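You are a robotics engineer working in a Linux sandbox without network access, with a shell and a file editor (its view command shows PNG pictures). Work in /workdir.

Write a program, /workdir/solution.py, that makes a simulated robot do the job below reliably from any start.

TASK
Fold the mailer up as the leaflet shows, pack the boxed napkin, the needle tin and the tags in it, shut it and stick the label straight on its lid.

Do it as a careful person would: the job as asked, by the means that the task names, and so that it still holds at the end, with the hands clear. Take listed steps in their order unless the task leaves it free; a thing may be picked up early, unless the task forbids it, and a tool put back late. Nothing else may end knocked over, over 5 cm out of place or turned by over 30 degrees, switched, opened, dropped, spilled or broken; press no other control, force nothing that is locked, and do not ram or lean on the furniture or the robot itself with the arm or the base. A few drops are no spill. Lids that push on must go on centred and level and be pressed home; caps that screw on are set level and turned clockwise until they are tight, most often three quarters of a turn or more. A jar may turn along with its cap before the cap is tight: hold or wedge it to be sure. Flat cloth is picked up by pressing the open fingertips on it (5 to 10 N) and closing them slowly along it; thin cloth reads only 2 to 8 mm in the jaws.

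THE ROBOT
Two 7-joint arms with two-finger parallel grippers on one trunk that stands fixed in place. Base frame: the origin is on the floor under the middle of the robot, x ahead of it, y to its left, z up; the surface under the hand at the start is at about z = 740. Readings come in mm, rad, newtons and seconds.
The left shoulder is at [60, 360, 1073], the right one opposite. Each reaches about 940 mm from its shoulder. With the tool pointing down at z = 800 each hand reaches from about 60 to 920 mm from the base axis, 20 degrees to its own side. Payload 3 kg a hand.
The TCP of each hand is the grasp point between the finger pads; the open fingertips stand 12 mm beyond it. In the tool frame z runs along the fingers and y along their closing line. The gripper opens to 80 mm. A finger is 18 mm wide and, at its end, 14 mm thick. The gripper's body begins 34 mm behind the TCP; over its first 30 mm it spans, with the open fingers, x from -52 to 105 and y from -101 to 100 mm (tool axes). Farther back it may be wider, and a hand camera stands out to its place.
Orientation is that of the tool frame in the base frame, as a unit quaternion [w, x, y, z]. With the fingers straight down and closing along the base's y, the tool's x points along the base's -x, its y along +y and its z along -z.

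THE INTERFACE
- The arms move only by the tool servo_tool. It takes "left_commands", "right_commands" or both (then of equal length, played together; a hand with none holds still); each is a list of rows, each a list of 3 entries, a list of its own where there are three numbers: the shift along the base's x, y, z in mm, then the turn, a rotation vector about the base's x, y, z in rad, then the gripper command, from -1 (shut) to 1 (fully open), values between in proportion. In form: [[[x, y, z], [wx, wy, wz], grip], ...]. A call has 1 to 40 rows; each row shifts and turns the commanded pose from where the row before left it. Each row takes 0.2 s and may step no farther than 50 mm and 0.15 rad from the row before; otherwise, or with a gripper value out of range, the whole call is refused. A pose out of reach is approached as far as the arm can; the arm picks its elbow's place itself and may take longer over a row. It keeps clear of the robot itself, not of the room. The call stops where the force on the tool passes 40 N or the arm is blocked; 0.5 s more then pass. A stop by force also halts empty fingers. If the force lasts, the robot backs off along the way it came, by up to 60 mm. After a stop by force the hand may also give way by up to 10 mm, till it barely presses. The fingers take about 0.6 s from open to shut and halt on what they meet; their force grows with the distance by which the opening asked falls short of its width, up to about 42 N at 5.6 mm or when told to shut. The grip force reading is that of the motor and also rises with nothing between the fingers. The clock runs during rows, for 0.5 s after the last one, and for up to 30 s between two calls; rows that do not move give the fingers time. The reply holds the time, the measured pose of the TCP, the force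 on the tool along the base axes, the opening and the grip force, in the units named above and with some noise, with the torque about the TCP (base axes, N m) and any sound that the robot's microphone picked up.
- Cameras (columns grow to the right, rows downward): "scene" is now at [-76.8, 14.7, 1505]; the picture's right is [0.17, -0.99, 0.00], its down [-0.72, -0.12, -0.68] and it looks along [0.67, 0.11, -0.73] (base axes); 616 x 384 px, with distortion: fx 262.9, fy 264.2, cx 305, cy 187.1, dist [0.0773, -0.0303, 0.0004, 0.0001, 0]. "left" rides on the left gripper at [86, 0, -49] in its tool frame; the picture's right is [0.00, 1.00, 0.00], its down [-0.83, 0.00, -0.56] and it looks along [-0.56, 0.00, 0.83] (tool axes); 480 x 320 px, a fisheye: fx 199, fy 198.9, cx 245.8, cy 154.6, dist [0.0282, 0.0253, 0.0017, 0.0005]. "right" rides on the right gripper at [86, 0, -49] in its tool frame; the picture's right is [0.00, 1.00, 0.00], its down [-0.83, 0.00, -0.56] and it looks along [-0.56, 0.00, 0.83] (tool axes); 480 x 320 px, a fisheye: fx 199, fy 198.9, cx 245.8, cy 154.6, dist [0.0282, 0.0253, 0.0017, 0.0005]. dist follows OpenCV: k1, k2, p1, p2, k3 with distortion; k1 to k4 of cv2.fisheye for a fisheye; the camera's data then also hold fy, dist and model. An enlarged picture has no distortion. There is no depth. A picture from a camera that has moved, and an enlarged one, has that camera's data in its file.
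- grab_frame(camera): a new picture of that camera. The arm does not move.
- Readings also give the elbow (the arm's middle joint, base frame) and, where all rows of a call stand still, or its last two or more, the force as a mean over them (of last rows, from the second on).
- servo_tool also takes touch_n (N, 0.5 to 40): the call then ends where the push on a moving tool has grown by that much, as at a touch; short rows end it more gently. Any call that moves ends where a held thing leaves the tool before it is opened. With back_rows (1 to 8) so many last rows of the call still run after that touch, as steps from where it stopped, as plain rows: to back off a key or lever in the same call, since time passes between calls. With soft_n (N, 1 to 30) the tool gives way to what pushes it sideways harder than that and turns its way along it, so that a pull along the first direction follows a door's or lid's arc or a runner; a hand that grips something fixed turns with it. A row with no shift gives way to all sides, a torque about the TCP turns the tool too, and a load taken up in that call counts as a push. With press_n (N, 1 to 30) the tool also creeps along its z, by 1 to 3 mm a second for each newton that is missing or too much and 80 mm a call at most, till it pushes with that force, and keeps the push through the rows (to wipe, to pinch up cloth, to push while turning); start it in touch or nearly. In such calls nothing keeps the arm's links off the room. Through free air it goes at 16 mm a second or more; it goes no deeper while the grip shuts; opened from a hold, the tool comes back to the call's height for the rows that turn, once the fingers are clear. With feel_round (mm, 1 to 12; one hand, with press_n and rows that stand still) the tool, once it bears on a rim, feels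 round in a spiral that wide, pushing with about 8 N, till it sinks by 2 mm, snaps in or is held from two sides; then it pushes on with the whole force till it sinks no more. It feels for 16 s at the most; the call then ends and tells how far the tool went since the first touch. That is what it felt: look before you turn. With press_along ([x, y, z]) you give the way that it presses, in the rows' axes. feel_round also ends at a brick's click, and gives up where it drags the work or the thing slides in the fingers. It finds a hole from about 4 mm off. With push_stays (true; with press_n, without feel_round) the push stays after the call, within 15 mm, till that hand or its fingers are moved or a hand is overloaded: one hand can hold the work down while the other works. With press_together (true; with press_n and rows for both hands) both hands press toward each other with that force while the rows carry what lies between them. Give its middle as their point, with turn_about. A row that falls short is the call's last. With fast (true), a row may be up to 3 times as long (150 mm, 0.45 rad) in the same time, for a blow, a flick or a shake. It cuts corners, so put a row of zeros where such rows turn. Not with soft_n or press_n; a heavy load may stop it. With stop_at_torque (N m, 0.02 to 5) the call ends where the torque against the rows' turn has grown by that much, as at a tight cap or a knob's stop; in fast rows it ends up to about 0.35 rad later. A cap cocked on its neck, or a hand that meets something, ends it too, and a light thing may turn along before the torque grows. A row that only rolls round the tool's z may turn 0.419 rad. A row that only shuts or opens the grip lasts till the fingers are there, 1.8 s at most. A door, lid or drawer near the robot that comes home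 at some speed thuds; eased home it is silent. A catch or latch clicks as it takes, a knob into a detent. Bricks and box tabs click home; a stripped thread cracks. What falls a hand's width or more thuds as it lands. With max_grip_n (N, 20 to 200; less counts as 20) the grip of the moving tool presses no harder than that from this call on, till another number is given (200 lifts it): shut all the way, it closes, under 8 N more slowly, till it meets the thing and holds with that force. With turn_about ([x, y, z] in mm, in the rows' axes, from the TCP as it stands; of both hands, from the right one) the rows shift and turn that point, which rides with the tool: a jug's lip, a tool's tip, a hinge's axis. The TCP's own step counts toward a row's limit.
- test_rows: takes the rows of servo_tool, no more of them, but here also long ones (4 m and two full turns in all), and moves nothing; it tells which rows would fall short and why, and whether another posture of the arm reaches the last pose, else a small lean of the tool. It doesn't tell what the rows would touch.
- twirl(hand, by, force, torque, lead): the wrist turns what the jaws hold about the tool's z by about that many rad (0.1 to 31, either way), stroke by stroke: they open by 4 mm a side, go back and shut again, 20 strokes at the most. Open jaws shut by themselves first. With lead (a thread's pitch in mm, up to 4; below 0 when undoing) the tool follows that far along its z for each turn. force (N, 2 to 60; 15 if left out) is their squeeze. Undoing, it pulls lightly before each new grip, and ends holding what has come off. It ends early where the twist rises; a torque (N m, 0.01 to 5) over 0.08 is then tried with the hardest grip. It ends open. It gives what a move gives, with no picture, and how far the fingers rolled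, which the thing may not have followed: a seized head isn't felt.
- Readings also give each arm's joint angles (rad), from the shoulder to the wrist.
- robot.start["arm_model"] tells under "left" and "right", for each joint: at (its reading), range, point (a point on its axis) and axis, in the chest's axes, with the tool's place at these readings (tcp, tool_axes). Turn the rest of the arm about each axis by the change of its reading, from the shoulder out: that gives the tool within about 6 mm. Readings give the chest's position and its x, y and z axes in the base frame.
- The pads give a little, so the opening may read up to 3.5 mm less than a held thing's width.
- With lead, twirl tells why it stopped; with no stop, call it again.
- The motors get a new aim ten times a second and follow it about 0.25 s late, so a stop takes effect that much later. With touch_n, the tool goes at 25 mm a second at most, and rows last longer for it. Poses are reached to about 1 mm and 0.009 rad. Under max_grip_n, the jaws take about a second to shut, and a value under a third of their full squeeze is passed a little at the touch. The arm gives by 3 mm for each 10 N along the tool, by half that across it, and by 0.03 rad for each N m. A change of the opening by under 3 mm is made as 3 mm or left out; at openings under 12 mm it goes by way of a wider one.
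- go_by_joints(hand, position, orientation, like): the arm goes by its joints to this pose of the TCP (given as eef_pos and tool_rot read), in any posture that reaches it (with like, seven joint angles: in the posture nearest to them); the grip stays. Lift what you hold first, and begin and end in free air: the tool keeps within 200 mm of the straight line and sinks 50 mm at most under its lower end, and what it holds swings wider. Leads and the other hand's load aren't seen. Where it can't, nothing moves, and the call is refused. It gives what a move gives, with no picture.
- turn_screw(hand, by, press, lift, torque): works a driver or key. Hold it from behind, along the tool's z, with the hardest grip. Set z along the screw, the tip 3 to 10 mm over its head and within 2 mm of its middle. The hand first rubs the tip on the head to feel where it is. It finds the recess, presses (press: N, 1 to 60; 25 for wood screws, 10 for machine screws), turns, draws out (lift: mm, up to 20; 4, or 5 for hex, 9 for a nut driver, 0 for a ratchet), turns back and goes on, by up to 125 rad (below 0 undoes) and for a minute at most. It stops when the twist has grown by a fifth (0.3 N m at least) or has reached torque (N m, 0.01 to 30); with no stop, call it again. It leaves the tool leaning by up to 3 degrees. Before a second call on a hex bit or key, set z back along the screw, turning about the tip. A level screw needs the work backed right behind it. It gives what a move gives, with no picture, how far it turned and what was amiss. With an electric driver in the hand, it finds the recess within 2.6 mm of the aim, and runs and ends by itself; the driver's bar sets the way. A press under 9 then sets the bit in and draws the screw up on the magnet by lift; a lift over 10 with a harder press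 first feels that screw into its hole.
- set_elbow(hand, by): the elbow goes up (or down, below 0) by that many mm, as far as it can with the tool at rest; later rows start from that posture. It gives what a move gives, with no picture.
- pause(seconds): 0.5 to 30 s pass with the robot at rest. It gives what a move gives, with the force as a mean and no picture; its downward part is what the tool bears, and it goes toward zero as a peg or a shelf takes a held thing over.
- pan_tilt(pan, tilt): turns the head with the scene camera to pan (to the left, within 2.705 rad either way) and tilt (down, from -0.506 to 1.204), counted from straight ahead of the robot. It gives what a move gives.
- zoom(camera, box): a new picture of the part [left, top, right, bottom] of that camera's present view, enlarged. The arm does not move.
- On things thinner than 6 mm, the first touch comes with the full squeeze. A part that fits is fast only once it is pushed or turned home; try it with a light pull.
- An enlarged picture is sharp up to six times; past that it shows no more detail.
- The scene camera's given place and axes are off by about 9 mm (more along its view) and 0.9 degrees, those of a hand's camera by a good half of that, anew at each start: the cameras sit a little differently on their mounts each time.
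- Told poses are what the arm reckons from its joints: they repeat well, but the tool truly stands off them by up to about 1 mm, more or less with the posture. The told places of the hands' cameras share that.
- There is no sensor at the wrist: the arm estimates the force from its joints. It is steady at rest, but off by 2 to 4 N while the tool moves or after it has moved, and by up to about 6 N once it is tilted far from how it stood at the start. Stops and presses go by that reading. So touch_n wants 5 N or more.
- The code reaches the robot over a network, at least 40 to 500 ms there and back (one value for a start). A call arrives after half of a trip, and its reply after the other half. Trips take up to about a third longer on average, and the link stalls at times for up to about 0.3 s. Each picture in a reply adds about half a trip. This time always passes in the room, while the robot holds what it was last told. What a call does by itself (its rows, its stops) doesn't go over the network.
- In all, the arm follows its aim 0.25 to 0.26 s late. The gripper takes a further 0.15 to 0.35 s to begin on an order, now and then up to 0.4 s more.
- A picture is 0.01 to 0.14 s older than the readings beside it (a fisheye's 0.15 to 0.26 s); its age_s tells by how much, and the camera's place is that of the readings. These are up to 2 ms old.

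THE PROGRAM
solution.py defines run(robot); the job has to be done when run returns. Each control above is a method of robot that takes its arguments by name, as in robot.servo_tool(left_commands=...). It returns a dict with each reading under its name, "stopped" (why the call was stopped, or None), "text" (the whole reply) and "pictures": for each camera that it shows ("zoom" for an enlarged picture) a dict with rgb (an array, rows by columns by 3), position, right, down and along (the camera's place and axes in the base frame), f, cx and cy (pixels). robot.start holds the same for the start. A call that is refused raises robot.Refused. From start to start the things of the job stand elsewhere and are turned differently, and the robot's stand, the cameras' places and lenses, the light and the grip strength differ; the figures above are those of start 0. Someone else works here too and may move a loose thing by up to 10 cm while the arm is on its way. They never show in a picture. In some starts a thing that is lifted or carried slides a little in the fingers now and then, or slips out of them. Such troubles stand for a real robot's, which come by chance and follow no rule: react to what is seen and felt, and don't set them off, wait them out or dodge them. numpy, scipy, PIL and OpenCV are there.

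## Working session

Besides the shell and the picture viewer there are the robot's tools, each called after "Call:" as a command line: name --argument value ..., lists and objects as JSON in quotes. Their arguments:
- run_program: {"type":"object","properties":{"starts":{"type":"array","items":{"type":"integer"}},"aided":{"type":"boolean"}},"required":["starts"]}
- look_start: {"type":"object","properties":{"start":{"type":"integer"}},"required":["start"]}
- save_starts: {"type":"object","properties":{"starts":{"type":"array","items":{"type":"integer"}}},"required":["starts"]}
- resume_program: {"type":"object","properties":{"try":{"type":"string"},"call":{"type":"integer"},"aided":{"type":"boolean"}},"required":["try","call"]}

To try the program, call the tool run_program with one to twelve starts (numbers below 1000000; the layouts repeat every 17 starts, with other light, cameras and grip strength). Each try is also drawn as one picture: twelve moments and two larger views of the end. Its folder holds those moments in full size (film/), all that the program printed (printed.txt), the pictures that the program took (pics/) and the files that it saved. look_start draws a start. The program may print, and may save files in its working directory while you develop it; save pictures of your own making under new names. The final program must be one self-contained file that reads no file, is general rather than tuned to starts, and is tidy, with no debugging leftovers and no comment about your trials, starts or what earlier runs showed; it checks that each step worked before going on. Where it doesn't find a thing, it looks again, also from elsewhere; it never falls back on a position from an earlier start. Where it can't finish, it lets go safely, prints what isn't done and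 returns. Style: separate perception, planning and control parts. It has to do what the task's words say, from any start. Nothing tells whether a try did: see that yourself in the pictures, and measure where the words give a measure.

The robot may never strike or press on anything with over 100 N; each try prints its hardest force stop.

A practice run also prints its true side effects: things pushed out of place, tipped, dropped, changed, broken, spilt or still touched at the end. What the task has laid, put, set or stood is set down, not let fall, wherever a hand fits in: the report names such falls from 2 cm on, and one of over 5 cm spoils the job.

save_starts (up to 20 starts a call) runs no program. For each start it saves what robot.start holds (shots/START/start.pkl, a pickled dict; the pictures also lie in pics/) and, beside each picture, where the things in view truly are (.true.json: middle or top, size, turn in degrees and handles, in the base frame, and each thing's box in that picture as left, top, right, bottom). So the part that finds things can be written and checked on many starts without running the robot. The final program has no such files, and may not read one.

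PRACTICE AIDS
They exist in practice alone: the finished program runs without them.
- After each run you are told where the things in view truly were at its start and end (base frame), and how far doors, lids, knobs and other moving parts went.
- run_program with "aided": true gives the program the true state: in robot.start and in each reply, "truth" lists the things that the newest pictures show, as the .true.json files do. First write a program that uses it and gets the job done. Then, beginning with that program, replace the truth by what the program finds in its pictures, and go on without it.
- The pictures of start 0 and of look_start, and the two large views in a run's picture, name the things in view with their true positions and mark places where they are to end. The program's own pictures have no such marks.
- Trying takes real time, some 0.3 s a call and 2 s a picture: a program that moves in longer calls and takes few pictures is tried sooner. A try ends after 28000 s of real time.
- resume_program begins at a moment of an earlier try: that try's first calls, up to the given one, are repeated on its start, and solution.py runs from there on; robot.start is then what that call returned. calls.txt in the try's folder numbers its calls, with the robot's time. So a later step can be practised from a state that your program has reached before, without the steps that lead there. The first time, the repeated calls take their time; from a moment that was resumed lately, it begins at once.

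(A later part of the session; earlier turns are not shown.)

```bash
cd /workdir && ls && wc -l src/*.py && cat build.sh dev.py cfg.json && cat runs/081_start15/log.txt | head -80
```

```text
__pycache__
build.sh
c.py
c2.py
cfg.json
dev.py
fitk.py
gap.py
geo.py
items.py
layouts.py
lib.py
model.py
old_solution.py
ops.py
pics
place1.py
prog.py
runs
sheet.py
shots
show.sh
solution.py
src
start0
state
view
z.sh
  243 src/p1_geometry.py
  312 src/p2_perception.py
  109 src/p3_planning.py
  258 src/p4_moves.py
   75 src/p5_planner.py
  136 src/p6_control.py
  387 src/p7_job.py
   11 src/p9_run.py
 1531 total
#!/bin/sh
# build.sh [dev]: concatenate the parts into solution.py
cd /workdir; cat src/p[0-9]*.py > prog.py; cp prog.py solution.py
[ "$1" = dev ] && cat >> solution.py <<'X'


exec(compile(open('/workdir/dev.py').read(), '/workdir/dev.py', 'exec'))
X
python3 -m py_compile solution.py
import pickle, os, sys, traceback, json, time
np.set_printoptions(precision=1, suppress=True, linewidth=200)
CFG=json.load(open('/workdir/cfg.json'))
NAMES={'front':'mailer front wall','back':'mailer back wall','lid':'mailer lid','tuck':'mailer tuck flap'}
for s_ in HANDS:
    for a_,b_ in (('outer','outer wall'),('top','wall top'),('inner','inner wall'),('front ear','front ear'),('back ear','back ear'),('wing','lid wing')): NAMES[f'{s_} {a_}']=f'mailer {s_} {b_}'
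SHORT=lambda n:''.join(w[0] for w in n.split()) if ' ' in n else n[0].upper()
T={}; FRESH=set(); LOG=open('log.txt','w'); PICS=[]
def log(*a): print(*a,file=LOG,flush=True)
def both(*a): print(*a,flush=True); log(*a)
def I(v): return '('+','.join('%d'%round(x) for x in v)+')'
def caller():
    for f in traceback.extract_stack()[::-1][2:]:
        if f.filename.endswith('solution.py') and f.name not in('go','grip','_play','call','_creep','rise','views','pause','<listcomp>'): return f'{f.name}:{f.lineno}'
def angles(all_=False): return ' '.join(f"{SHORT(k)}{T[n]['now']:.0f}" for k,n in NAMES.items() if n in T and (all_ or n in FRESH) and abs(T[n]['now'])>1.5)
_call=Motion.call
def call(self,control,**kw):
    r=_call(self,control,**kw)
    if 'pictures' in r and r['pictures']: PICS.append((control,kw,r['pictures'],r.get('truth'),r.get('time')))
    if r.get('truth') is not None: FRESH.clear()
    for t in r.get('truth') or []: T[t['name']]=t; FRESH.add(t['name'])
    if control not in('grab_frame','zoom'):
        extra=[l[:150] for l in r['text'].split('\n') if not l.startswith(('time','left_','right_','chest','head pan','left joints allow','right joints allow','stops so far'))]
        if extra: log('   !',caller(),extra)
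        if r['stopped']: both('   STOP',caller(),r['stopped'][:70])
    return r
Motion.call=call
_go=Motion.go
def go(self,moves,*a,**k):
    try: return _go(self,moves,*a,**k)
    finally: log(f"  {caller():22s} t{self.state['time']:.0f}",*[f"{h[0]} at{I(self.where(h))} lag{I((self.measured(h).position-self.aims[h].position)@self.frame.axes)} F{I(self.force(h))} w{self.width(h):.0f}" for h in moves],'|',angles())
Motion.go=go
_fit=fit_mailer
def fit_mailer(views,frame,folds,loose=None,**k):
    s=_fit(views,frame,folds,loose,**k); e=''
    if 'mailer' in T: m=T['mailer']; e='err%s yaw%.1f'%(s.frame.to_local(m['centre'])[:2],wrap(m['yaw']-s.frame.yaw))+('' if 'mailer' in FRESH else '(old)')
    log('  SEE',caller(),len(views),I(s.frame),'sup',s.support,'mis %.2f'%s.misfit,e,' '.join(f"{SHORT(n)}{s.folds[n]:.0f}/{T[NAMES[n]]['now']:.0f}" for n in loose or {} if NAMES[n] in FRESH))
    return s
def key(st): return '/workdir/state/n_%.1f_%.0f_%.0f.pkl'%(st['time'],*[np.sum(st[h+'_eef_pos'])/3 for h in HANDS])
SAVED=('mailer','folds','seen_folds','things')
def save(b,name):
    b.motion.pause(0.5); room=b.planner.room.__dict__
    plain=lambda v:('B',tuple(v.frame),*v[1:]) if isinstance(v,Block) else ('F',*v) if isinstance(v,Frame) else {k:plain(x) for k,x in v.items()} if isinstance(v,dict) else v
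    pickle.dump((name,{k:plain(v) for k,v in b.__dict__.items() if k not in('motion','eyes','planner')},room,{k:(c.gains,c.errors) for k,c in b.eyes.cameras.items()},b.eyes.scene.picture,{h:tuple(p) for h,p in b.motion.aims.items()},T),open(key(b.motion.state),'wb'))
def load(robot):
    name,d,room,cams,scene,aims,t=pickle.load(open(key(robot.start),'rb')); T.update(t)
    rich=lambda v:Block(Frame(*v[1]),*v[2:]) if isinstance(v,tuple) and v[:1]==('B',) else Frame(*v[1:]) if isinstance(v,tuple) and v[:1]==('F',) else {k:rich(x) for k,x in v.items()} if isinstance(v,dict) else v
    robot.start['pictures']={k:scene for k in cams}; robot.start.setdefault('arm_model',pickle.load(open('/workdir/shots/0/start.pkl','rb'))['arm_model'])
    b=Bench(robot); b.__dict__.update({k:rich(v) for k,v in d.items()}); R=Room.__new__(Room); R.__dict__.update(room); b.planner=Planner(b.motion.arms,R,b.things)
    for k,c in b.eyes.cameras.items(): c.gains,c.errors=cams[k]
    b.eyes.scene=View(b.eyes.cameras['scene'],scene); b.motion.aims={h:Pose(*p) for h,p in aims.items()}; b.motion.frame=b.mailer
    return b,name
def run(robot):
    b,done=load(robot) if robot.start['time']>0 else (Bench(robot),None)
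    S=steps(b); names=[s.__name__ for s in S]; t0=time.time()
    try:
        for step in S[names.index(done)+1 if done else 0:]:
            log('==== begin',step.__name__)
            perform(b,step) if 'perform' in globals() and CFG.get('retry') else step()
            save(b,step.__name__); both('==',step.__name__,'t%.1f'%b.motion.state['time'],'r%.0f'%(time.time()-t0),I(b.mailer),angles())
            if step.__name__==CFG.get('stop'): break
    except Trouble as e:
        both('TROUBLE',e,[f'{f.name}:{f.lineno}' for f in traceback.extract_tb(e.__traceback__)[1:]])
    finally:
        if b.mailer: b.eyes.enlarged(b.mailer.to_base((0,40,30)),260); both('end',angles(True))
        pickle.dump((PICS,{k:(c.gains,c.errors) for k,c in b.eyes.cameras.items()}),open('pics.pkl','wb'))
{"stop":"wings"}
==== begin survey
  SEE find_blank:453 1 (498,268,-34) sup 210 mis 0.00 err[ 0.7 -0.4] yaw-0.6 
  hover:1198             t9 l at(506,429,250) lag(0,0,0) F(0,0,-1) w80 | 
  hover:1198             t14 l at(436,309,200) lag(0,0,0) F(1,0,1) w80 | 
  hover:1198             t19 l at(486,239,230) lag(0,0,0) F(-1,-1,0) w80 | 
  hover:1198             t28 r at(496,129,240) lag(0,0,0) F(1,-1,0) w80 | 
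  hover:1198             t34 r at(415,150,200) lag(0,0,0) F(1,0,0) w80 | 
  hover:1198             t39 r at(620,-56,260) lag(0,0,0) F(0,0,2) w80 | 
  SEE survey:1231 3 (502,265,-34) sup 220 mis 0.52 err[-4.4 -0.1] yaw-0.7 
  SEE survey:1232 7 (497,268,-34) sup 1246 mis 0.01 err[ 1.2 -0.2] yaw-0.5 
== survey t42.8 r34 (497,268,-34) 
==== begin left_inner_wall
  hover:1198             t52 l at(-145,69,175) lag(-1,0,0) F(0,0,2) w0 r at(144,-69,175) lag(0,0,0) F(1,0,0) w0 | 
  SEE see:1251 2 (497,268,-35) sup 359 mis 0.01 err[1.4 0.3] yaw-0.4 
  approach:1206          t55 l at(-144,70,35) lag(0,1,0) F(-1,-1,-1) w0 r at(144,-69,36) lag(0,0,0) F(0,1,0) w0 | 
  SEE see:1251 2 (498,267,-35) sup 274 mis 0.07 err[ 0.3 -0. ] yaw-0.3 
  approach:1208          t58 l at(-145,69,10) lag(-1,0,0) F(-1,1,0) w0 r at(144,-69,11) lag(0,0,1) F(1,1,0) w0 | 
  touch_table:1276       t59 l at(-144,69,3) lag(0,0,0) F(-1,-1,1) w0 r at(144,-69,4) lag(0,0,1) F(0,0,1) w0 | 
  touch_table:1277       t61 l at(-144,69,0) lag(0,0,2) F(-1,-2,6) w0 r at(144,-69,1) lag(0,0,3) F(0,-2,4) w0 | 
  touch_table:1283       t62 l at(-144,69,2) lag(0,0,1) F(-1,-1,1) w0 r at(144,-69,2) lag(0,0,0) F(1,0,0) w0 | 
  bring:1334             t63 l at(-144,69,1) lag(0,0,0) F(-1,0,1) w0 r at(144,-69,2) lag(0,0,0) F(1,0,0) w0 | 
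  slide:1309             t69 l at(6,113,1) lag(0,0,0) F(0,0,0) w0 r at(27,-206,2) lag(1,1,0) F(2,0,0) w0 | 
  bring:1336             t70 l at(-144,69,20) lag(0,0,0) F(2,0,-2) w0 r at(144,-70,20) lag(0,0,0) F(0,1,-1) w0 | 
  SEE see:1251 2 (489,220,-93) sup 262 mis 0.00 err[1.4 0.4] yaw-0.6 
  hover:1186             t74 l at(-140,70,175) lag(0,0,0) F(-2,0,-2) w0 r at(143,-79,175) lag(0,1,0) F(1,1,0) w0 | 
  hover:1192             t75 l at(-220,65,175) lag(0,0,0) F(2,-2,1) w0 r at(223,-74,175) lag(0,0,0) F(1,0,1) w0 | 
  hover:1198             t80 l at(-241,0,175) lag(0,0,0) F(0,-1,2) w44 r at(47,0,179) lag(0,0,0) F(2,3,0) w50 | 
  SEE see:1251 2 (488,219,-93) sup 340 mis 0.01 err[0.3 0.8] yaw-0.5 
  approach:1206          t83 l at(-241,0,36) lag(0,0,1) F(1,-2,0) w44 r at(47,0,42) lag(0,0,0) F(1,1,-1) w50 | 
  SEE see:1251 2 (488,219,-94) sup 206 mis 0.00 err[-0.1  0.7] yaw-0.5 
  approach:1208          t86 l at(-241,0,11) lag(0,0,0) F(0,-2,1) w44 r at(47,0,17) lag(0,0,0) F(1,1,0) w50 | 
  bear_down:1290         t87 r at(47,0,10) lag(0,0,0) F(1,1,-1) w50 | 
  bear_down:1292         t89 r at(47,0,7) lag(-2,1,6) F(-1,2,10) w50 | 
  bear_down:1295         t90 r at(47,0,7) lag(-2,1,10) F(1,1,18) w50 | 
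  touch_table:1276       t91 l at(-240,0,4) lag(0,0,1) F(0,-2,1) w44 | 
  touch_table:1277       t92 l at(-240,0,1) lag(0,0,3) F(0,-2,6) w44 | 
  touch_table:1283       t94 l at(-240,0,3) lag(0,0,1) F(0,-1,0) w44 | 
  _lift:1355             t95 l at(-236,0,1) lag(0,0,1) F(0,-1,1) w44 | 
  _lift:1356             t98 l at(-231,0,1) lag(-3,0,1) F(-8,-2,1) w44 | 
  _lift:1359             t99 l at(-230,-1,1) lag(-4,-1,1) F(-10,0,1) w44 | 
  _lift:1360             t100 l at(-223,0,32) lag(-3,0,1) F(-6,-1,0) w44 | lt14 li14
  _lift:1362             t102 l at(-240,-1,9) lag(0,-1,1) F(2,0,-1) w44 | 
  _lift:1364             t104 l at(-237,-1,1) lag(-1,-1,1) F(-1,0,0) w44 | 
  _lift:1359             t106 l at(-230,-1,1) lag(-4,-1,1) F(-8,0,1) w44 | 
  _lift:1360             t109 l at(-207,-2,52) lag(0,-2,1) F(1,1,0) w44 | lt4 li4
  _lift:1362             t111 l at(-240,-1,9) lag(0,-1,1) F(0,-1,0) w44 | lt4 li4
  _lift:1365             t115 l at(-185,-1,49) lag(-1,-1,2) F(-2,0,2) w44 | lt16 li58
  _fold_over:1373        t120 l at(-117,-1,13) lag(0,-1,1) F(-1,-1,3) w44 | lt17 li154
  _single:1386           t128 l at(-181,-1,41) lag(0,-1,0) F(1,0,-1) w44 | lt7 li90
== left_inner_wall t128.8 r123 (488,219,-94) lt7 li90
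==== begin right_inner_wall
  hover:1186             t132 l at(-181,-1,176) lag(-1,-1,1) F(0,-1,0) w44 r at(49,-2,179) lag(0,0,1) F(1,0,-1) w50 | lt7 li90
  hover:1192             t133 l at(-261,-6,175) lag(0,-1,0) F(0,-2,-1) w44 r at(130,3,178) lag(1,0,0) F(1,2,-2) w50 | lt7 li90
  hover:1198             t140 l at(-159,0,175) lag(0,0,0) F(1,0,0) w50 | lt7 li90
  SEE see:1251 1 (489,217,-94) sup 211 mis 0.01 err[0.9 1.4] yaw-0.4 li96/90
  approach:1206          t142 l at(-160,0,107) lag(0,0,0) F(1,0,1) w50 | lt7 li90
  SEE see:1251 1 (489,217,-94) sup 179 mis 0.01 err[0.9 1.6] yaw-0.4 li96/90
  approach:1208          t145 l at(-160,0,82) lag(0,0,0) F(-1,-1,-1) w50 | lt7 li90
  take_handle:1316       t146 l at(-160,-1,36) lag(0,-1,0) F(-1,0,1) w50 | lt7 li90
  pinch:1298             t148 l at(-160,-1,36) lag(0,-1,0) F(-1,1,0) w3 | lt5 li85
  slide:1309             t150 l at(-152,0,36) lag(0,0,0) F(0,1,-2) w3 | lt5 li85
  let_go:1303            t152 l at(-160,0,36) lag(0,0,0) F(0,0,0) w40 | lt5 li85
  let_go:1304            t153 l at(-160,-1,81) lag(0,-1,0) F(0,-1,0) w40 | lt5 li85
  hover:1186             t154 l at(-160,-1,176) lag(0,-1,1) F(1,-1,0) w40 | lt5 li85
  hover:1198             t161 r at(241,0,175) lag(0,0,0) F(2,1,0) w44 l at(-7,0,176) lag(0,0,0) F(0,-1,0) w50 | li85
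  SEE see:1251 2 (484,211,-95) sup 357 mis 0.01 err[2.1 1.7] yaw0.2 li87/85
  approach:1206          t165 r at(242,0,35) lag(1,0,0) F(0,1,-1) w44 l at(-7,0,40) lag(0,0,1) F(0,-1,-2) w50 | li85
  SEE see:1251 2 (484,211,-95) sup 195 mis 0.01 err[2.2 0.8] yaw0.3 li90/85
  approach:1208          t167 r at(241,0,11) lag(0,0,0) F(0,-1,0) w44 l at(-6,0,14) lag(0,0,0) F(-1,0,-1) w50 | 
  bear_down:1290         t168 l at(-6,0,8) lag(0,0,1) F(-1,0,0) w50 | 
  bear_down:1292         t170 l at(-6,0,4) lag(1,2,6) F(2,0,14) w50 | 
  bear_down:1295         t171 l at(-6,0,4) lag(1,3,8) F(2,1,19) w50 | 
  touch_table:1276       t172 r at(241,0,4) lag(1,0,0) F(1,0,0) w44 | 
  touch_table:1277       t174 r at(240,0,1) lag(0,0,3) F(1,1,4) w44 | 
  touch_table:1283       t175 r at(240,0,2) lag(0,0,0) F(0,1,0) w44 | 
  _lift:1355             t177 r at(236,0,2) lag(0,0,1) F(1,1,0) w44 | 
   ! _lift:1356 ['stopped in row 7 (left hand): the force on the tool passed its limit at 40 N (the readings are from after the stop); the commanded pose is now the mea']
   STOP _lift:1356 stopped in row 7 (left hand): the force on the tool passed its limit a
  _lift:1356             t183 r at(233,0,2) lag(4,0,0) F(10,0,5) w44 | 
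  _lift:1359             t184 r at(233,0,2) lag(5,0,0) F(12,0,5) w44 | 
```

```bash
cd /workdir && cat src/p1_geometry.py src/p3_planning.py
```

```text
"""Fold a roll-end mailer, pack three things in it, shut it and label it.

Lengths are in mm and angles in degrees. The mailer's frame lies on the table
under the middle of its base, with x toward its right wall and y toward its lid.
"""
import itertools
import re
from typing import NamedTuple

import cv2
import numpy as np
from scipy.optimize import least_squares
from scipy.spatial.transform import Rotation


class Trouble(Exception):
    """A step did not work."""


# =============================================================================
# Geometry and the shapes of the things
# =============================================================================

TABLE_Z = 740.0
HANDS = ("left", "right")


def sin(angle):
    return np.sin(np.radians(angle))


def cos(angle):
    return np.cos(np.radians(angle))


def wrap(angle, period=360.0):
    return (angle + period / 2) % period - period / 2


def unit(vectors):
    return vectors / np.maximum(np.linalg.norm(vectors, axis=-1, keepdims=True), 1e-9)


def turn(axis, angle):
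    return cv2.Rodrigues(np.radians(angle) * np.array(axis, float))[0]


def rx(angle):
    return turn((1, 0, 0), angle)


def ry(angle):
    return turn((0, 1, 0), angle)


def rz(angle):
    return turn((0, 0, 1), angle)


def grid(*axes):
    """Every combination of the given values, one to a row."""
    return np.stack(np.meshgrid(*axes, indexing="ij"), -1).reshape(-1, len(axes)).astype(float)


class Pose(NamedTuple):
    """Where a hand's TCP is, how it is turned and how far it is open (None: as before)."""

    position: np.ndarray
    axes: np.ndarray
    width: float = None

    def shifted(self, x=0.0, y=0.0, z=0.0):
        return self._replace(position=self.position + (x, y, z))

    def raised(self, z):
        return self.shifted(z=z)

    def drawn_back(self, distance):
        return self._replace(position=self.position - distance * self.axes[:, 2])

    def opened(self, width):
        return self._replace(width=width)


class Frame(NamedTuple):
    """A place and heading on the table."""

    x: float
    y: float
    yaw: float

    @property
    def origin(self):
        return np.array([self.x, self.y, TABLE_Z])

    @property
    def axes(self):
        return rz(self.yaw)

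    def to_base(self, points):
        return self.origin + np.asarray(points, float) @ self.axes.T

    def to_local(self, points):
        return (np.asarray(points, float) - self.origin) @ self.axes

    def place(self, pose):
        return Pose(self.to_base(pose.position), self.axes @ pose.axes, pose.width)

    def local(self, pose):
        return Pose(self.to_local(pose.position), self.axes.T @ pose.axes, pose.width)

    def moved(self, x, y, yaw=0.0):
        return Frame(*self.to_base((x, y, 0))[:2], self.yaw + yaw)

    def toward(self, other, share):
        return Frame(self.x + share * (other.x - self.x), self.y + share * (other.y - self.y),
                     self.yaw + share * wrap(other.yaw - self.yaw))

    def offset(self, other, radius=150.0):
        """How far apart the two frames put points within the radius."""
        return np.hypot(self.x - other.x, self.y - other.y) + radius * abs(np.radians(wrap(self.yaw - other.yaw)))


BASE = Frame(0.0, 0.0, 0.0)


def to_base_all(frames, points):
    """The points as each row (x, y, yaw) of frames places them."""
    x, y, yaw = np.asarray(frames, float).T[:, :, None]
    px, py, pz = np.asarray(points, float).T
    return np.stack([x + cos(yaw) * px - sin(yaw) * py, y + sin(yaw) * px + cos(yaw) * py, 0 * x + TABLE_Z + pz], -1)


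class Block(NamedTuple):
    """An upright box about the origin of a frame."""

    frame: Frame
    length: float
    width: float
    bottom: float
    top: float

    def corners(self):
        return self.frame.to_base(grid((-self.length / 2, self.length / 2), (-self.width / 2, self.width / 2),
                                       (self.bottom, self.top)))

    def distance(self, points):
        half = np.array([self.length, self.width, self.top - self.bottom]) / 2
        beyond = np.abs(self.frame.to_local(points) - (0, 0, self.bottom + half[2])) - half
        return np.linalg.norm(np.maximum(beyond, 0), axis=-1) + np.minimum(beyond.max(-1), 0)


def rim_samples(polygon, spacing):
    """Points along a convex polygon, and its outward direction at each."""
    polygon = np.array(polygon, float)
    points, outward = [], []
    for start, end in zip(polygon, np.roll(polygon, -1, 0)):
        count = max(1, round(np.linalg.norm(end - start) / spacing))
        normal = unit((end - start)[::-1] * (1, -1))
        normal *= np.sign(normal @ (start - polygon.mean(0)))
        points += [start + (end - start) * (k + 0.5) / count for k in range(count)]
        outward += [normal] * count
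    return np.array(points), np.array(outward)


class Panel(NamedTuple):
    parent: str
    crease: tuple
    axis: tuple
    outline: list


def mailer_panels():
    def mirrored(points, sx=1, sy=1):
        return [(sx * x, sy * y) for x, y in points]

    def across(half):
        return half + mirrored(half[::-1], sx=-1)

    def along(half):
        return half + mirrored(half[::-1], sy=-1)

    ear = [(85, 54.5), (132.4, 54.5), (132.4, 98), (108, 113.4), (85, 113.4)]
    wing = [(77, 118.5), (99, 128), (119, 143.5), (133.4, 163), (133.4, 190.4), (77, 211.2)]
    panels = {
        "base": Panel(None, (0, 0), (1, 0, 0), across([(88.2, -51.5), (88.2, 51.5)])),
        "front": Panel("base", (0, -51.5), (-1, 0, 0), across([(85, -116.5), (85, -51.5)])),
        "back": Panel("base", (0, 51.5), (1, 0, 0), across([(85, 51.5), (85, 116.5)])),
        "lid": Panel("back", (0, 116.5), (1, 0, 0), across([(77, 116.5), (77, 216.4)])),
        "tuck": Panel("lid", (0, 216.4), (1, 0, 0), across([(72.3, 216.4), (72.3, 257), (67, 270.5), (55, 276.4)])),
    }
    for sign, side in ((-1, "left"), (1, "right")):
        for name, parent, x, outline in (
                ("front ear", "front", 85, mirrored(ear, sy=-1)),
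                ("back ear", "back", 85, ear),
                ("wing", "lid", 77, wing),
                ("outer", "base", 88.2, along([(88.2, 52.5), (153.5, 52.5)])),
                ("top", side + " outer", 153.5, along([(153.5, 49), (160.3, 49)])),
                ("inner", side + " top", 160.3, along([(160.3, 48.6), (223.2, 45.6)]))):
            panels[f"{side} {name}"] = Panel(parent, (sign * x, 0), (0, -sign, 0), mirrored(outline, sx=sign))
    return panels


class Mailer:
    """The card's panels, hinged at their creases. Folds are angles by panel name."""

    CARD = 3.0
    PANELS = mailer_panels()
    SAMPLES = [rim_samples(panel.outline, 7.0) for panel in PANELS.values()]
    RIM = np.concatenate([points for points, _ in SAMPLES])
    OUTWARD = np.concatenate([outward for _, outward in SAMPLES])
    OWNER = np.concatenate([[k] * len(points) for k, (points, _) in enumerate(SAMPLES)])

    def __init__(self, folds):
        placed = {None: (np.array([0, 0, self.CARD / 2]), np.eye(3))}
        for name, panel in self.PANELS.items():
            origin, axes = placed[panel.parent]
            crease = np.array([*panel.crease, 0.0])
            fold = turn(panel.axis, folds.get(name, 0.0))
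            placed[name] = origin + axes @ (crease - fold @ crease), axes @ fold
        self.origins, self.axes = (np.array([placed[name][k] for name in self.PANELS]) for k in (0, 1))

    def points(self, owners, flat, height=0.0):
        """Where points of the flat blank have come to."""
        flat = np.column_stack([flat, np.broadcast_to(height, len(flat))])
        return self.origins[owners] + np.einsum("nij,nj->ni", self.axes[owners], flat)

    def rim(self, outside=0.0, height=0.0):
        return self.points(self.OWNER, self.RIM + outside * self.OUTWARD, height)

    @classmethod
    def belongs(cls, *names):
        return np.isin(cls.OWNER, [list(cls.PANELS).index(name) for name in names])


BOARD_TOP, FEEDER_TOP, ITEM_HEIGHT = 6.0, 81.0, 16.0
LABEL_WIDTH, LABEL_LENGTH = 50.0, 75.0
ITEMS = {"boxed napkin": (120.0, 50.0), "needle tin": (55.0, 33.0), "tags": (55.0, 38.0)}


def feeder_under(label):
    """The feeder, given the label that it offers. The label's free end points along its -y."""
    return Block(label.frame.moved(0, 46), 120.0, 118.0, BOARD_TOP, FEEDER_TOP)


# =============================================================================
# Planning: the hands and arms
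# =============================================================================

TIP = (0.0, 0.0, 12.0)
FINGER_HALF, FINGER_THICK = 8.7, 14.0
FINGERS_DOWN = np.array([[0.0, -1, 0], [-1, 0, 0], [0, 0, -1]])


def tool(spin=0.0, lean_x=0.0, lean_y=0.0):
    """Fingers down. At spin 0 they close along x and the camera looks toward y; the hand's body leans to x and y."""
    return rx(-lean_y) @ ry(lean_x) @ rz(spin) @ FINGERS_DOWN


def touching(point, axes, width=None, part=TIP):
    """The pose that puts a part of the hand (in tool axes) on the point."""
    return Pose(np.asarray(point, float) - axes @ np.asarray(part, float), axes, width)


def standing(point, axes, width=0.0):
    """The pose that puts the lowest edge or corner of the fingertips on the point."""
    low = -np.sign(axes[2, :2]) * (np.abs(axes[2, :2]) > 0.03) * (FINGER_HALF, width / 2 + FINGER_THICK)
    return touching(point, axes, width, (*low, TIP[2]))


def hand_points(pose):
    """Points on the outside of a hand: fingers, body, back box, camera and wrist."""
    half = (pose.width or 0.0) / 2
    points = np.concatenate([
        grid((-9, 9), (-half - 14, -half, half, half + 14), (12, 0)),
        grid((-10, 10), (-half - 25, half + 25), (-15,)),
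        grid((-23, 23), np.linspace(-101, 101, 9), (-34,)),
        grid((-30, 30), np.linspace(-101, 101, 5), (-52, -100)),
        grid((-54,), (-20, 20), (-47, -84)),
        grid((77, 110), (-15, 15), (-49, -85)),
        grid((-35, 35), (-35, 35), (-150, -220))])
    return pose.position + points @ pose.axes.T


class Arm:
    """An arm's kinematics, from the model that the robot gives."""

    def __init__(self, start, hand):
        model = start["arm_model"][hand]
        chest, axes = np.array(start["chest position"]), np.array(start["chest axes"])
        self.rest, self.limits = np.array(model["at"]), np.array(model["range"])
        self.points, self.axes = chest + np.array(model["point"]) @ axes, np.array(model["axis"]) @ axes
        self.tcp, self.tool = chest + np.array(model["tcp"]) @ axes, (np.array(model["tool_axes"]) @ axes).T
        self.mirror = 1 if hand == "left" else -1
        self.shoulder, elbow, wrist = self.points[[1, 3, 5]]
        self.upper_arm, self.forearm = np.linalg.norm(elbow - self.shoulder), np.linalg.norm(wrist - elbow)
        self.hand_length = (self.tcp - wrist) @ self.tool[:, 2]
        self.wrist_offset = np.linalg.norm(np.cross(self.tcp - wrist, self.tool[:, 2]))

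    def forward(self, angles):
        rotation, shift, points, axes = np.eye(3), np.zeros(3), [], []
        for point, axis, angle in zip(self.points, self.axes, np.degrees(angles - self.rest)):
            points.append(rotation @ point + shift)
            axes.append(rotation @ axis)
            step = turn(axis, angle)
            shift, rotation = shift + rotation @ (point - step @ point), rotation @ step
        return Pose(rotation @ self.tcp + shift, rotation @ self.tool), np.array(points), np.array(axes)

    def solve(self, pose, angles, margin=0.05):
        """Joint angles near the given ones that reach the pose, or None."""
        low, high = self.limits[:, 0] + margin, self.limits[:, 1] - margin
        angles = np.clip(angles, low, high)
        for _ in range(40):
            now, points, axes = self.forward(angles)
            error = np.concatenate([(pose.position - now.position) / 300,
                                    cv2.Rodrigues(pose.axes @ now.axes.T)[0].ravel()])
            if np.abs(error).max() < 2e-3:
                return angles
            jacobian = np.hstack([np.cross(axes, now.position - points) / 300, axes]).T
            for _ in range(2):
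                step = jacobian.T @ np.linalg.solve(jacobian @ jacobian.T + 2e-3 * np.eye(6), error)
                jacobian[:, (angles + step < low) | (angles + step > high)] = 0
            angles = np.clip(angles + step * min(1.0, 0.4 / max(np.abs(step).max(), 1e-9)), low, high)
        return None

    def upright(self, positions, axes):
        """With the elbow up: the distance from shoulder to wrist, the wrist's bend (as a sine) and its roll."""
        along = axes[..., 2]
        flange = positions - self.hand_length * along - self.shoulder
        radial = unit(flange * (1, 1, 0))
        side = unit(radial - (radial * along).sum(-1, keepdims=True) * along)
        wrist = flange - self.wrist_offset * side
        span = np.linalg.norm(wrist, axis=-1)
        corner = (span ** 2 + self.forearm ** 2 - self.upper_arm ** 2) / (2 * span * self.forearm)
        pitch = (np.arcsin(wrist[..., 2] / span) - np.arccos(np.clip(corner, -1, 1)))[..., None]
        forearm = np.cos(pitch) * unit(wrist * (1, 1, 0)) + np.sin(pitch) * np.array([0, 0, 1])
        roll = -self.mirror * np.arctan2((side * axes[..., 1]).sum(-1), -(side * axes[..., 0]).sum(-1))
        middle = self.limits[6].mean()
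        return span, (forearm * side).sum(-1), middle + wrap(roll - middle, 2 * np.pi)

    def strain(self, positions, axes):
        """0 for poses in easy reach, and over 1 where they get out of reach."""
        span, bend, roll = self.upright(positions, axes)
        roll_room = np.diff(self.limits[6])[0] / 2 - np.abs(roll - self.limits[6].mean())
        shortfalls = ((span - (self.upper_arm + self.forearm - 32)) / 25, (265 - span) / 35,
                      (-0.15 - bend) / 0.25, (0.2 - roll_room) / 0.15)
        return sum(np.maximum(shortfall, 0) ** 2 for shortfall in shortfalls)

    def posture(self, pose):
        """Roughly the joint angles for the pose with the elbow up."""
        x, y, _ = pose.position - self.hand_length * pose.axes[:, 2] - self.shoulder
        return np.array([-self.mirror * np.arctan2(y, x), 0.3, 0, 2.1, 0, 0.9, self.upright(*pose[:2])[2]])
```

```bash
cd /workdir && cat src/p4_moves.py src/p5_planner.py
```

```text
# =============================================================================
# Planning: the ways of the hands round the card, in the mailer's frame
# =============================================================================

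SIDES = {"left": -1, "right": 1}
OTHER = {"left": "right", "right": "left"}


class Task(NamedTuple):
    """A piece of work: where the mailer best lies for it, the hands' key poses and the spots that need the table."""

    nominal: Frame
    poses: list
    borne: list = ()


def between(points, count):
    """Evenly spaced points along each leg of a polyline, without its start."""
    points = np.array(points, float)
    return [a + (b - a) * k / count for a, b in zip(points, points[1:]) for k in range(1, count + 1)]


class Flap:
    """Fingertip poses round a flap that lies flat, by the angle to which it is lifted about its crease."""

    def __init__(self, crease, outward, length, width):
        self.crease, self.axes = np.array([*crease, 0.0]), rz(outward + 90)
        self.length, self.width = length, width
        self.outward = -self.axes[:, 1]

    def pose(self, inward, height, lean, part=(-FINGER_HALF, 0, TIP[2])):
        return touching(self.crease + self.axes @ (0, inward, height), self.axes @ tool(0, 0, -lean), self.width, part)

    def _edge(self, angle):
        return -self.length * cos(angle) - 1.5 * sin(angle), 1.5 - 1.5 * cos(angle) + self.length * sin(angle)

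    def at_edge(self, angle, push, height):
        """The fingertips' side against the flap's edge."""
        inward, up = self._edge(angle)
        return self.pose(inward + push, up + height, -1.5)

    def off_edge(self, angle):
        return self.pose(-(self.length + 8) * cos(angle), (self.length + 8) * sin(angle), -1.5)

    def under(self, angle, lean, push):
        """The fingers reaching down past the edge, which slides on them."""
        inward, up = self._edge(angle)
        return self.pose(inward + push + 18 * sin(lean), max(up - 18 * cos(lean), 1 + 17.4 * sin(lean)), lean)

    def on_face(self, angle, radius, lean):
        """The fingertips against the flap's outer face."""
        off = 1.5 + FINGER_HALF * abs(sin(angle + lean))
        return self.pose(-radius * cos(angle) - off * sin(angle), 1.5 + radius * sin(angle) - off * cos(angle), lean, TIP)


class Crease(NamedTuple):
    """How one hand folds a flap past its place, so that it springs back to rest, while the other holds the card."""

    panel: str
    hand: str
    flap: Flap
    hold: Pose
    end: float
    rest: float
    radius: float
    leans: tuple
    push: float = 12.0

    def ready(self):
        return {self.hand: self.flap.at_edge(0, -9, 0), OTHER[self.hand]: self.hold}

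    def sweep(self):
        return [self.flap.under(angle, self.leans[0], push) for angle, push in [(20, -6)] + [(a, 0.5) for a in range(20, 77, 5)]]

    def over(self):
        return [self.flap.on_face(angle, np.interp(angle, (80, 130), (self.flap.length - 18, self.radius)),
                                  np.interp(angle, (80, 125), self.leans))
                for angle in np.linspace(80, self.end, int((self.end - 80) / 7) + 2)]

    def pressed(self, beyond, depth):
        return self.flap.on_face(self.end + beyond, self.radius, self.leans[1]).raised(-depth)

    def release(self):
        return [self.flap.on_face(angle, self.radius + 2, self.leans[1])
                for angle in np.linspace(self.end - 20, self.rest - 18, 5)]

    def task(self, nominal):
        poses = [(self.hand, pose) for pose in (self.ready()[self.hand], self.sweep()[-1], self.over()[-1])]
        spots = [pose.position + pose.axes @ (0, side * (pose.width / 2 + 7), 12)
                 for pose in self.ready().values() for side in (-1, 1)]
        return Task(nominal, poses + [(OTHER[self.hand], self.hold)], spots)


def holding(x, y, axes, width):
    return standing((x, y, Mailer.CARD), axes, width)


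CREASES = {crease.panel: crease for crease in (
    Crease("left inner", "left", Flap((-158, 0), 180, 65.5, 44), holding(55, 0, tool(90, 25), 50), 170, 90, 42, (0, 0)),
    Crease("right inner", "right", Flap((158, 0), 0, 65.5, 44), holding(-15, 0, tool(-90, -8), 50), 170, 90, 42, (0, 20)),
    Crease("right wing", "right", Flap((77, 175), 0, 56.4, 2), holding(-45, 175, tool(-90, -25), 40), 170, 95, 38, (0, 25)),
    Crease("left wing", "left", Flap((-77, 175), 180, 56.4, 2), holding(45, 175, tool(90, 25), 2), 170, 95, 38, (0, 25)),
    Crease("tuck", "left", Flap((0, 216.4), 90, 60, 44), holding(0, 138, tool(0, 0, -25), 50), 122, 67, 40, (22, 25)),
    Crease("front", "right", Flap((0, -51.5), -90, 65, 44), holding(0, 38, tool(-180, 0, 25), 50), 150, 88, 46, (22, 28), 13))}
FRONT_STOP = Flap((-25, -51.5), -90, 65, 44)


def in_corner(sx, sy, axes, slack=3.0):
    """Shut fingers on the table in the notch between an ear and an outer wall of the flat blank."""
    face = grid(np.linspace(-FINGER_HALF, FINGER_HALF, 5), np.linspace(-14, 14, 5), [TIP[2]]) @ axes.T
    floor = face[:, 2].min()
    extent = (face[face[:, 2] < floor + 2, :2] * (sx, sy)).min(0)
    return Pose(np.array([*((np.array([132.4, 52.5]) + slack - extent) * (sx, sy)), -floor]), axes, 0.0)


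def on_handle(hand, formed=False, lean=0.0, width=0.0):
    """A pinch on the upright inner wall of the hand's side, or on that side of the formed box."""
    side = SIDES[hand]
    if formed:
        return touching((side * 85, -10, 50), tool(), width)
    return touching((side * (159.5 + 34.5 * sin(lean)), 0, 1.5 + 34.5 * cos(lean) - lean / 3), tool(0, side * lean), width)


def on_wing(back, lid, x=-77.0, height=22.0, width=0.0, spin=-180):
    """A pinch on a folded wing, which steers the lid and the back wall by their angles."""
    hinge = np.array([x, 51.5 + 65 * cos(back), 1.5 + 65 * sin(back)])
    return Pose(hinge + rx(back + lid) @ (0, 50, height), rx(back + lid) @ tool(spin), width)


def wing_path(*angles):
    return [on_wing(back, lid) for back, lid in between(angles, 6)]


class Ear:
    """One finger wipes an ear of an upright wall inward, and then presses it onto that wall."""

    RADIUS = 32.0

    def __init__(self, hand, end):
        self.sx, self.sy = SIDES[hand], 1 if end == "back" else -1
        self.panel = f"{hand} {end} ear"
        self.width = 62.0 if end == "back" else 32.0
        self.crease = np.array([self.sx * 85, self.sy * 51.5, 38])

    def _point(self, angle, radius, off):
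        return self.crease + (self.sx, self.sy, 0) * (rz(-angle) @ (radius, off, 0))

    def wipe(self, angle, off=1.5, width=None):
        width = width or (self.width if self.sy > 0 else 16.0)
        return touching(self._point(angle, self.RADIUS, off - width / 2), tool(self.sx * self.sy * (90 - angle)), width)

    def press(self, angle):
        radius = self.RADIUS - np.interp(angle, (90, 130, 172), (FINGER_HALF, 4, 2))
        point = self._point(angle, radius, 1.5) - (self.sx * self.width / 2, self.sy * FINGER_HALF, 0)
        return touching(point, tool(), self.width)

    def ready(self):
        return self.wipe(0, 50, 76)

    def close_in(self):
        return [self.wipe(0, off, max(width, self.width)) for off, width in ((42, 68), (34, 62), (26, 46), (18, 32))] \
            + [self.wipe(0, 10), self.wipe(0)]

    def quarter(self):
        return [self.wipe(angle) for angle in range(10, 91, 10)]

    def over(self):
        return [self.press(90)] + [self.press(angle) for angle in range(90, 180, 8)] + [self.press(176).shifted(y=self.sy * 7)]

    def release(self):
        return [self.press(angle) for angle in range(170, 89, -20)]


class Side:
    """Raising an outer wall, rolling its inner wall in over the ears and pressing the tab home."""

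    def __init__(self, hand):
        self.side = SIDES[hand]

    def lift(self, angle, lean, width=0.0, reach=36.0):
        """A pinch on the inner wall, with the outer wall at the angle."""
        x, z = 88.2 + 72.1 * cos(angle) - reach * sin(lean), 1.5 + 72.1 * sin(angle) + reach * cos(lean)
        return touching((self.side * x, 22, z), tool(0, -self.side * lean), width)

    def outer_finger(self, x, z, width, lean=0.0):
        return touching((self.side * x, 6, z), tool(0, self.side * lean), width, (0, -self.side * width / 2, TIP[2]))

    def palm(self, z, lean, width=15.0):
        return touching((self.side * 84, 6, z), tool(0, self.side * lean), width, (0, 0, -34))

    def front_hold(self, angle=91.0, width=0.0):
        """The other hand's pinch on the front wall."""
        tilt = rx(90 - angle)
        return touching((0, -51.5, 1.5) + tilt @ (-self.side * 48, 0, 44.5), tilt @ tool(self.side * 90, -self.side * 34), width)

    def raising(self):
        return [self.lift(angle, min(0, (40 - angle) * 0.6)) for angle in range(8, 89, 8)]

    def _inner_finger(self, x, z):
        return self.outer_finger(x + FINGER_THICK + 62, z, 62)

    def behind(self):
        return [self._inner_finger(165, 140), self._inner_finger(165, 98)]

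    def rolling(self):
        return [self._inner_finger(x, z) for x, z in ((110, 100), (60, 100), (42, 92), (32, 78))]

    def straddling(self):
        return [self.outer_finger(31 + FINGER_THICK + width, z, width) for z, width in ((60, 62), (50, 52), (40, 46), (29, 45))]

    def squeezing(self):
        return [self.outer_finger(90, 29, width, 2) for width in (45, 40, 35, 30, 25, 20, 15, 15, 15)]


def round_lid(angle, radius, edge, lean=0.0):
    """A corner of the shut fingers about the lid's hinge: angle 0 is straight back, edge 1 the corner toward the back."""
    return touching((0, 51.5 + radius * cos(angle), 66.5 + radius * sin(angle)), tool(-90, 0, lean), 0.0,
                    (0, FINGER_THICK * edge, TIP[2]))


def on_lid(z):
    """The hand's flank on the lid's front, with the fingers before the box."""
    return touching((0, -56, z), tool(-90, 0, -2), 0.0, (0, 25, -34))


WALL_HOLD = touching((89.7, 0, 68), tool(90, 35), 66.0, (-1, 0, TIP[2]))


def crease_task(nominal, *panels):
    tasks = [CREASES[panel].task(nominal) for panel in panels]
    return Task(nominal, sum((task.poses for task in tasks), []), sum((task.borne for task in tasks), []))


def back_task():
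    front = CREASES["front"].task(Frame(500, 220, -35))
    wing = [("left", on_wing(*angles)) for angles in ((0, 0), (65, -72), (160, -145))]
    return front._replace(poses=front.poses + wing + [("right", FRONT_STOP.pose(-14, 12, 30))])


def ears_task(hand):
    poses = [(hand, pose) for ear in (Ear(hand, "back"), Ear(hand, "front"))
             for pose in (ear.ready(), ear.wipe(90), ear.press(176))]
    nominal = Frame(500, 215, -65) if hand == "right" else Frame(500, 230, -105)
    return Task(nominal, poses + [(OTHER[hand], on_handle(OTHER[hand], lean=12))], [(0, 0, 0)])


def side_task(hand):
    side = Side(hand)
    poses = [(hand, pose) for pose in (side.lift(0, 0, 50), side.raising()[-1], side.behind()[-1], side.palm(55, -9))]
    return Task(Frame(530, 210, -90), poses + [(OTHER[hand], side.front_hold(82, 50))], grid((-88, 88), (-35,), (0,)))


def box_task():
    poses = [("left", pose) for pose in (round_lid(16, 150, -1), round_lid(178, 106, 1, -10), on_lid(63))]
    poses += [("right", WALL_HOLD), ("right", touching((20, 0, 24), tool(90), 55))]
    return Task(Frame(540, 200, -90), poses, grid((-88, 88), (-45,), (0,)))


# =============================================================================
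# Planning: where to work, and how to take things
# =============================================================================

class Planner:
    """Weighs poses by the arms' reach and by the room that the hands and the card have."""

    def __init__(self, arms, room, things):
        self.arms, self.room, self.things = arms, room, things

    def crowding(self, points, margin, blocks=None):
        """0 for a set of points that has the margin all round, and 1 where it touches."""
        gap = self.room.clearance(points).min(-1)
        for block in self.things.values() if blocks is None else blocks:
            gap = np.minimum(gap, block.distance(points).min(-1))
        return (np.maximum(margin - gap, 0) / margin) ** 2

    def hand_cost(self, hand, pose, frames, margin=20.0, blocks=None):
        """What speaks against a pose, in each row of frames."""
        points = to_base_all(frames, np.vstack([pose.position, pose.position + pose.axes.T, hand_points(pose)]))
        axes = np.swapaxes(points[:, 1:4] - points[:, :1], 1, 2)
        return self.arms[hand].strain(points[:, 0], axes) + self.crowding(points[:, 4:], margin, blocks)

    def card_cost(self, frames, folds):
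        """What speaks against the mailer lying in each row of frames."""
        rim = Mailer(folds).rim()
        middle = to_base_all(frames, [rim.mean(0)])[:, 0, 0]
        return self.crowding(to_base_all(frames, rim[::4]), 15.0) + (np.maximum(self.room.edge + 75 - middle, 0) / 25) ** 2

    def task_cost(self, task, frames, folds):
        cost = self.card_cost(frames, folds)
        cost += (np.maximum(self.room.edge + 22 - to_base_all(frames, task.borne)[..., 0].min(1), 0) / 20) ** 2
        return cost + sum(self.hand_cost(hand, pose, frames) for hand, pose in task.poses)

    def placement(self, task, folds, now):
        """Where the mailer is to lie for the task: now, if that is about as good as any place."""
        def cost(frames):
            off = np.column_stack([frames[:, :2] - task.nominal[:2], wrap(frames[:, 2] - task.nominal.yaw)])
            way = sum(self.card_cost(np.array([now.toward(Frame(*frame), share) for frame in frames]), folds)
                      for share in (0.4, 0.7))
            return ((off / (70, 70, 14)) ** 2).sum(1) + 6 * self.task_cost(task, frames, folds) + way

        frames = task.nominal + grid(np.arange(-75, 126, 25), np.arange(-100, 126, 25), np.arange(-24, 25, 8))
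        frames = frames[cost(frames).argmin()] + grid((-16, -8, 0, 8, 16), (-16, -8, 0, 8, 16), (-5, -2.5, 0, 2.5, 5))
        costs = cost(frames)
        return now if cost(np.array([now]))[0] < costs.min() + 0.7 else Frame(*frames[costs.argmin()])

    def cage(self, now, goal):
        """A pose for each hand, in opposite notches of the flat blank, that can take it to the goal."""
        way = np.array([now.toward(goal, share) for share in np.linspace(0, 1, 5)])
        options = []
        for diagonal in (-1, 1):
            chosen, total = {}, 0.0
            for hand, side in SIDES.items():
                away = unit(now.to_local(self.arms[hand].shoulder)[:2])
                poses = [(in_corner(side, side * diagonal, tool(spin, *(lean * away))), lean)
                         for spin in (0, 90, 180, 270) for lean in (0, 12, 24)]
                costs = [self.hand_cost(hand, pose, way).max() + lean / 25 + 0.1 * self._twist(hand, pose, way)
                         for pose, lean in poses]
                chosen[hand], total = poses[np.argmin(costs)][0], total + min(costs)
            options.append((total, diagonal, chosen))
        return min(options)[2]

    def _twist(self, hand, pose, way):
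        """How far the wrist is rolled from the middle of its range on a way; a jump over its stop counts heavily."""
        arm = self.arms[hand]
        rolls = np.array([arm.posture(Frame(*frame).place(pose))[6] for frame in way])
        return np.abs(rolls - arm.limits[6].mean()).max() + 100 * (np.ptp(rolls) > np.pi)

    def carrier(self, now, goal, hands, folds):
        """The hand that can best slide the mailer to the goal."""
        way = np.array([now.toward(goal, share) for share in np.linspace(0, 1, 4)])
        return min(hands, key=lambda hand: self.hand_cost(hand, on_handle(hand, folds.get(hand + " outer", 0) > 45), way).max())
```

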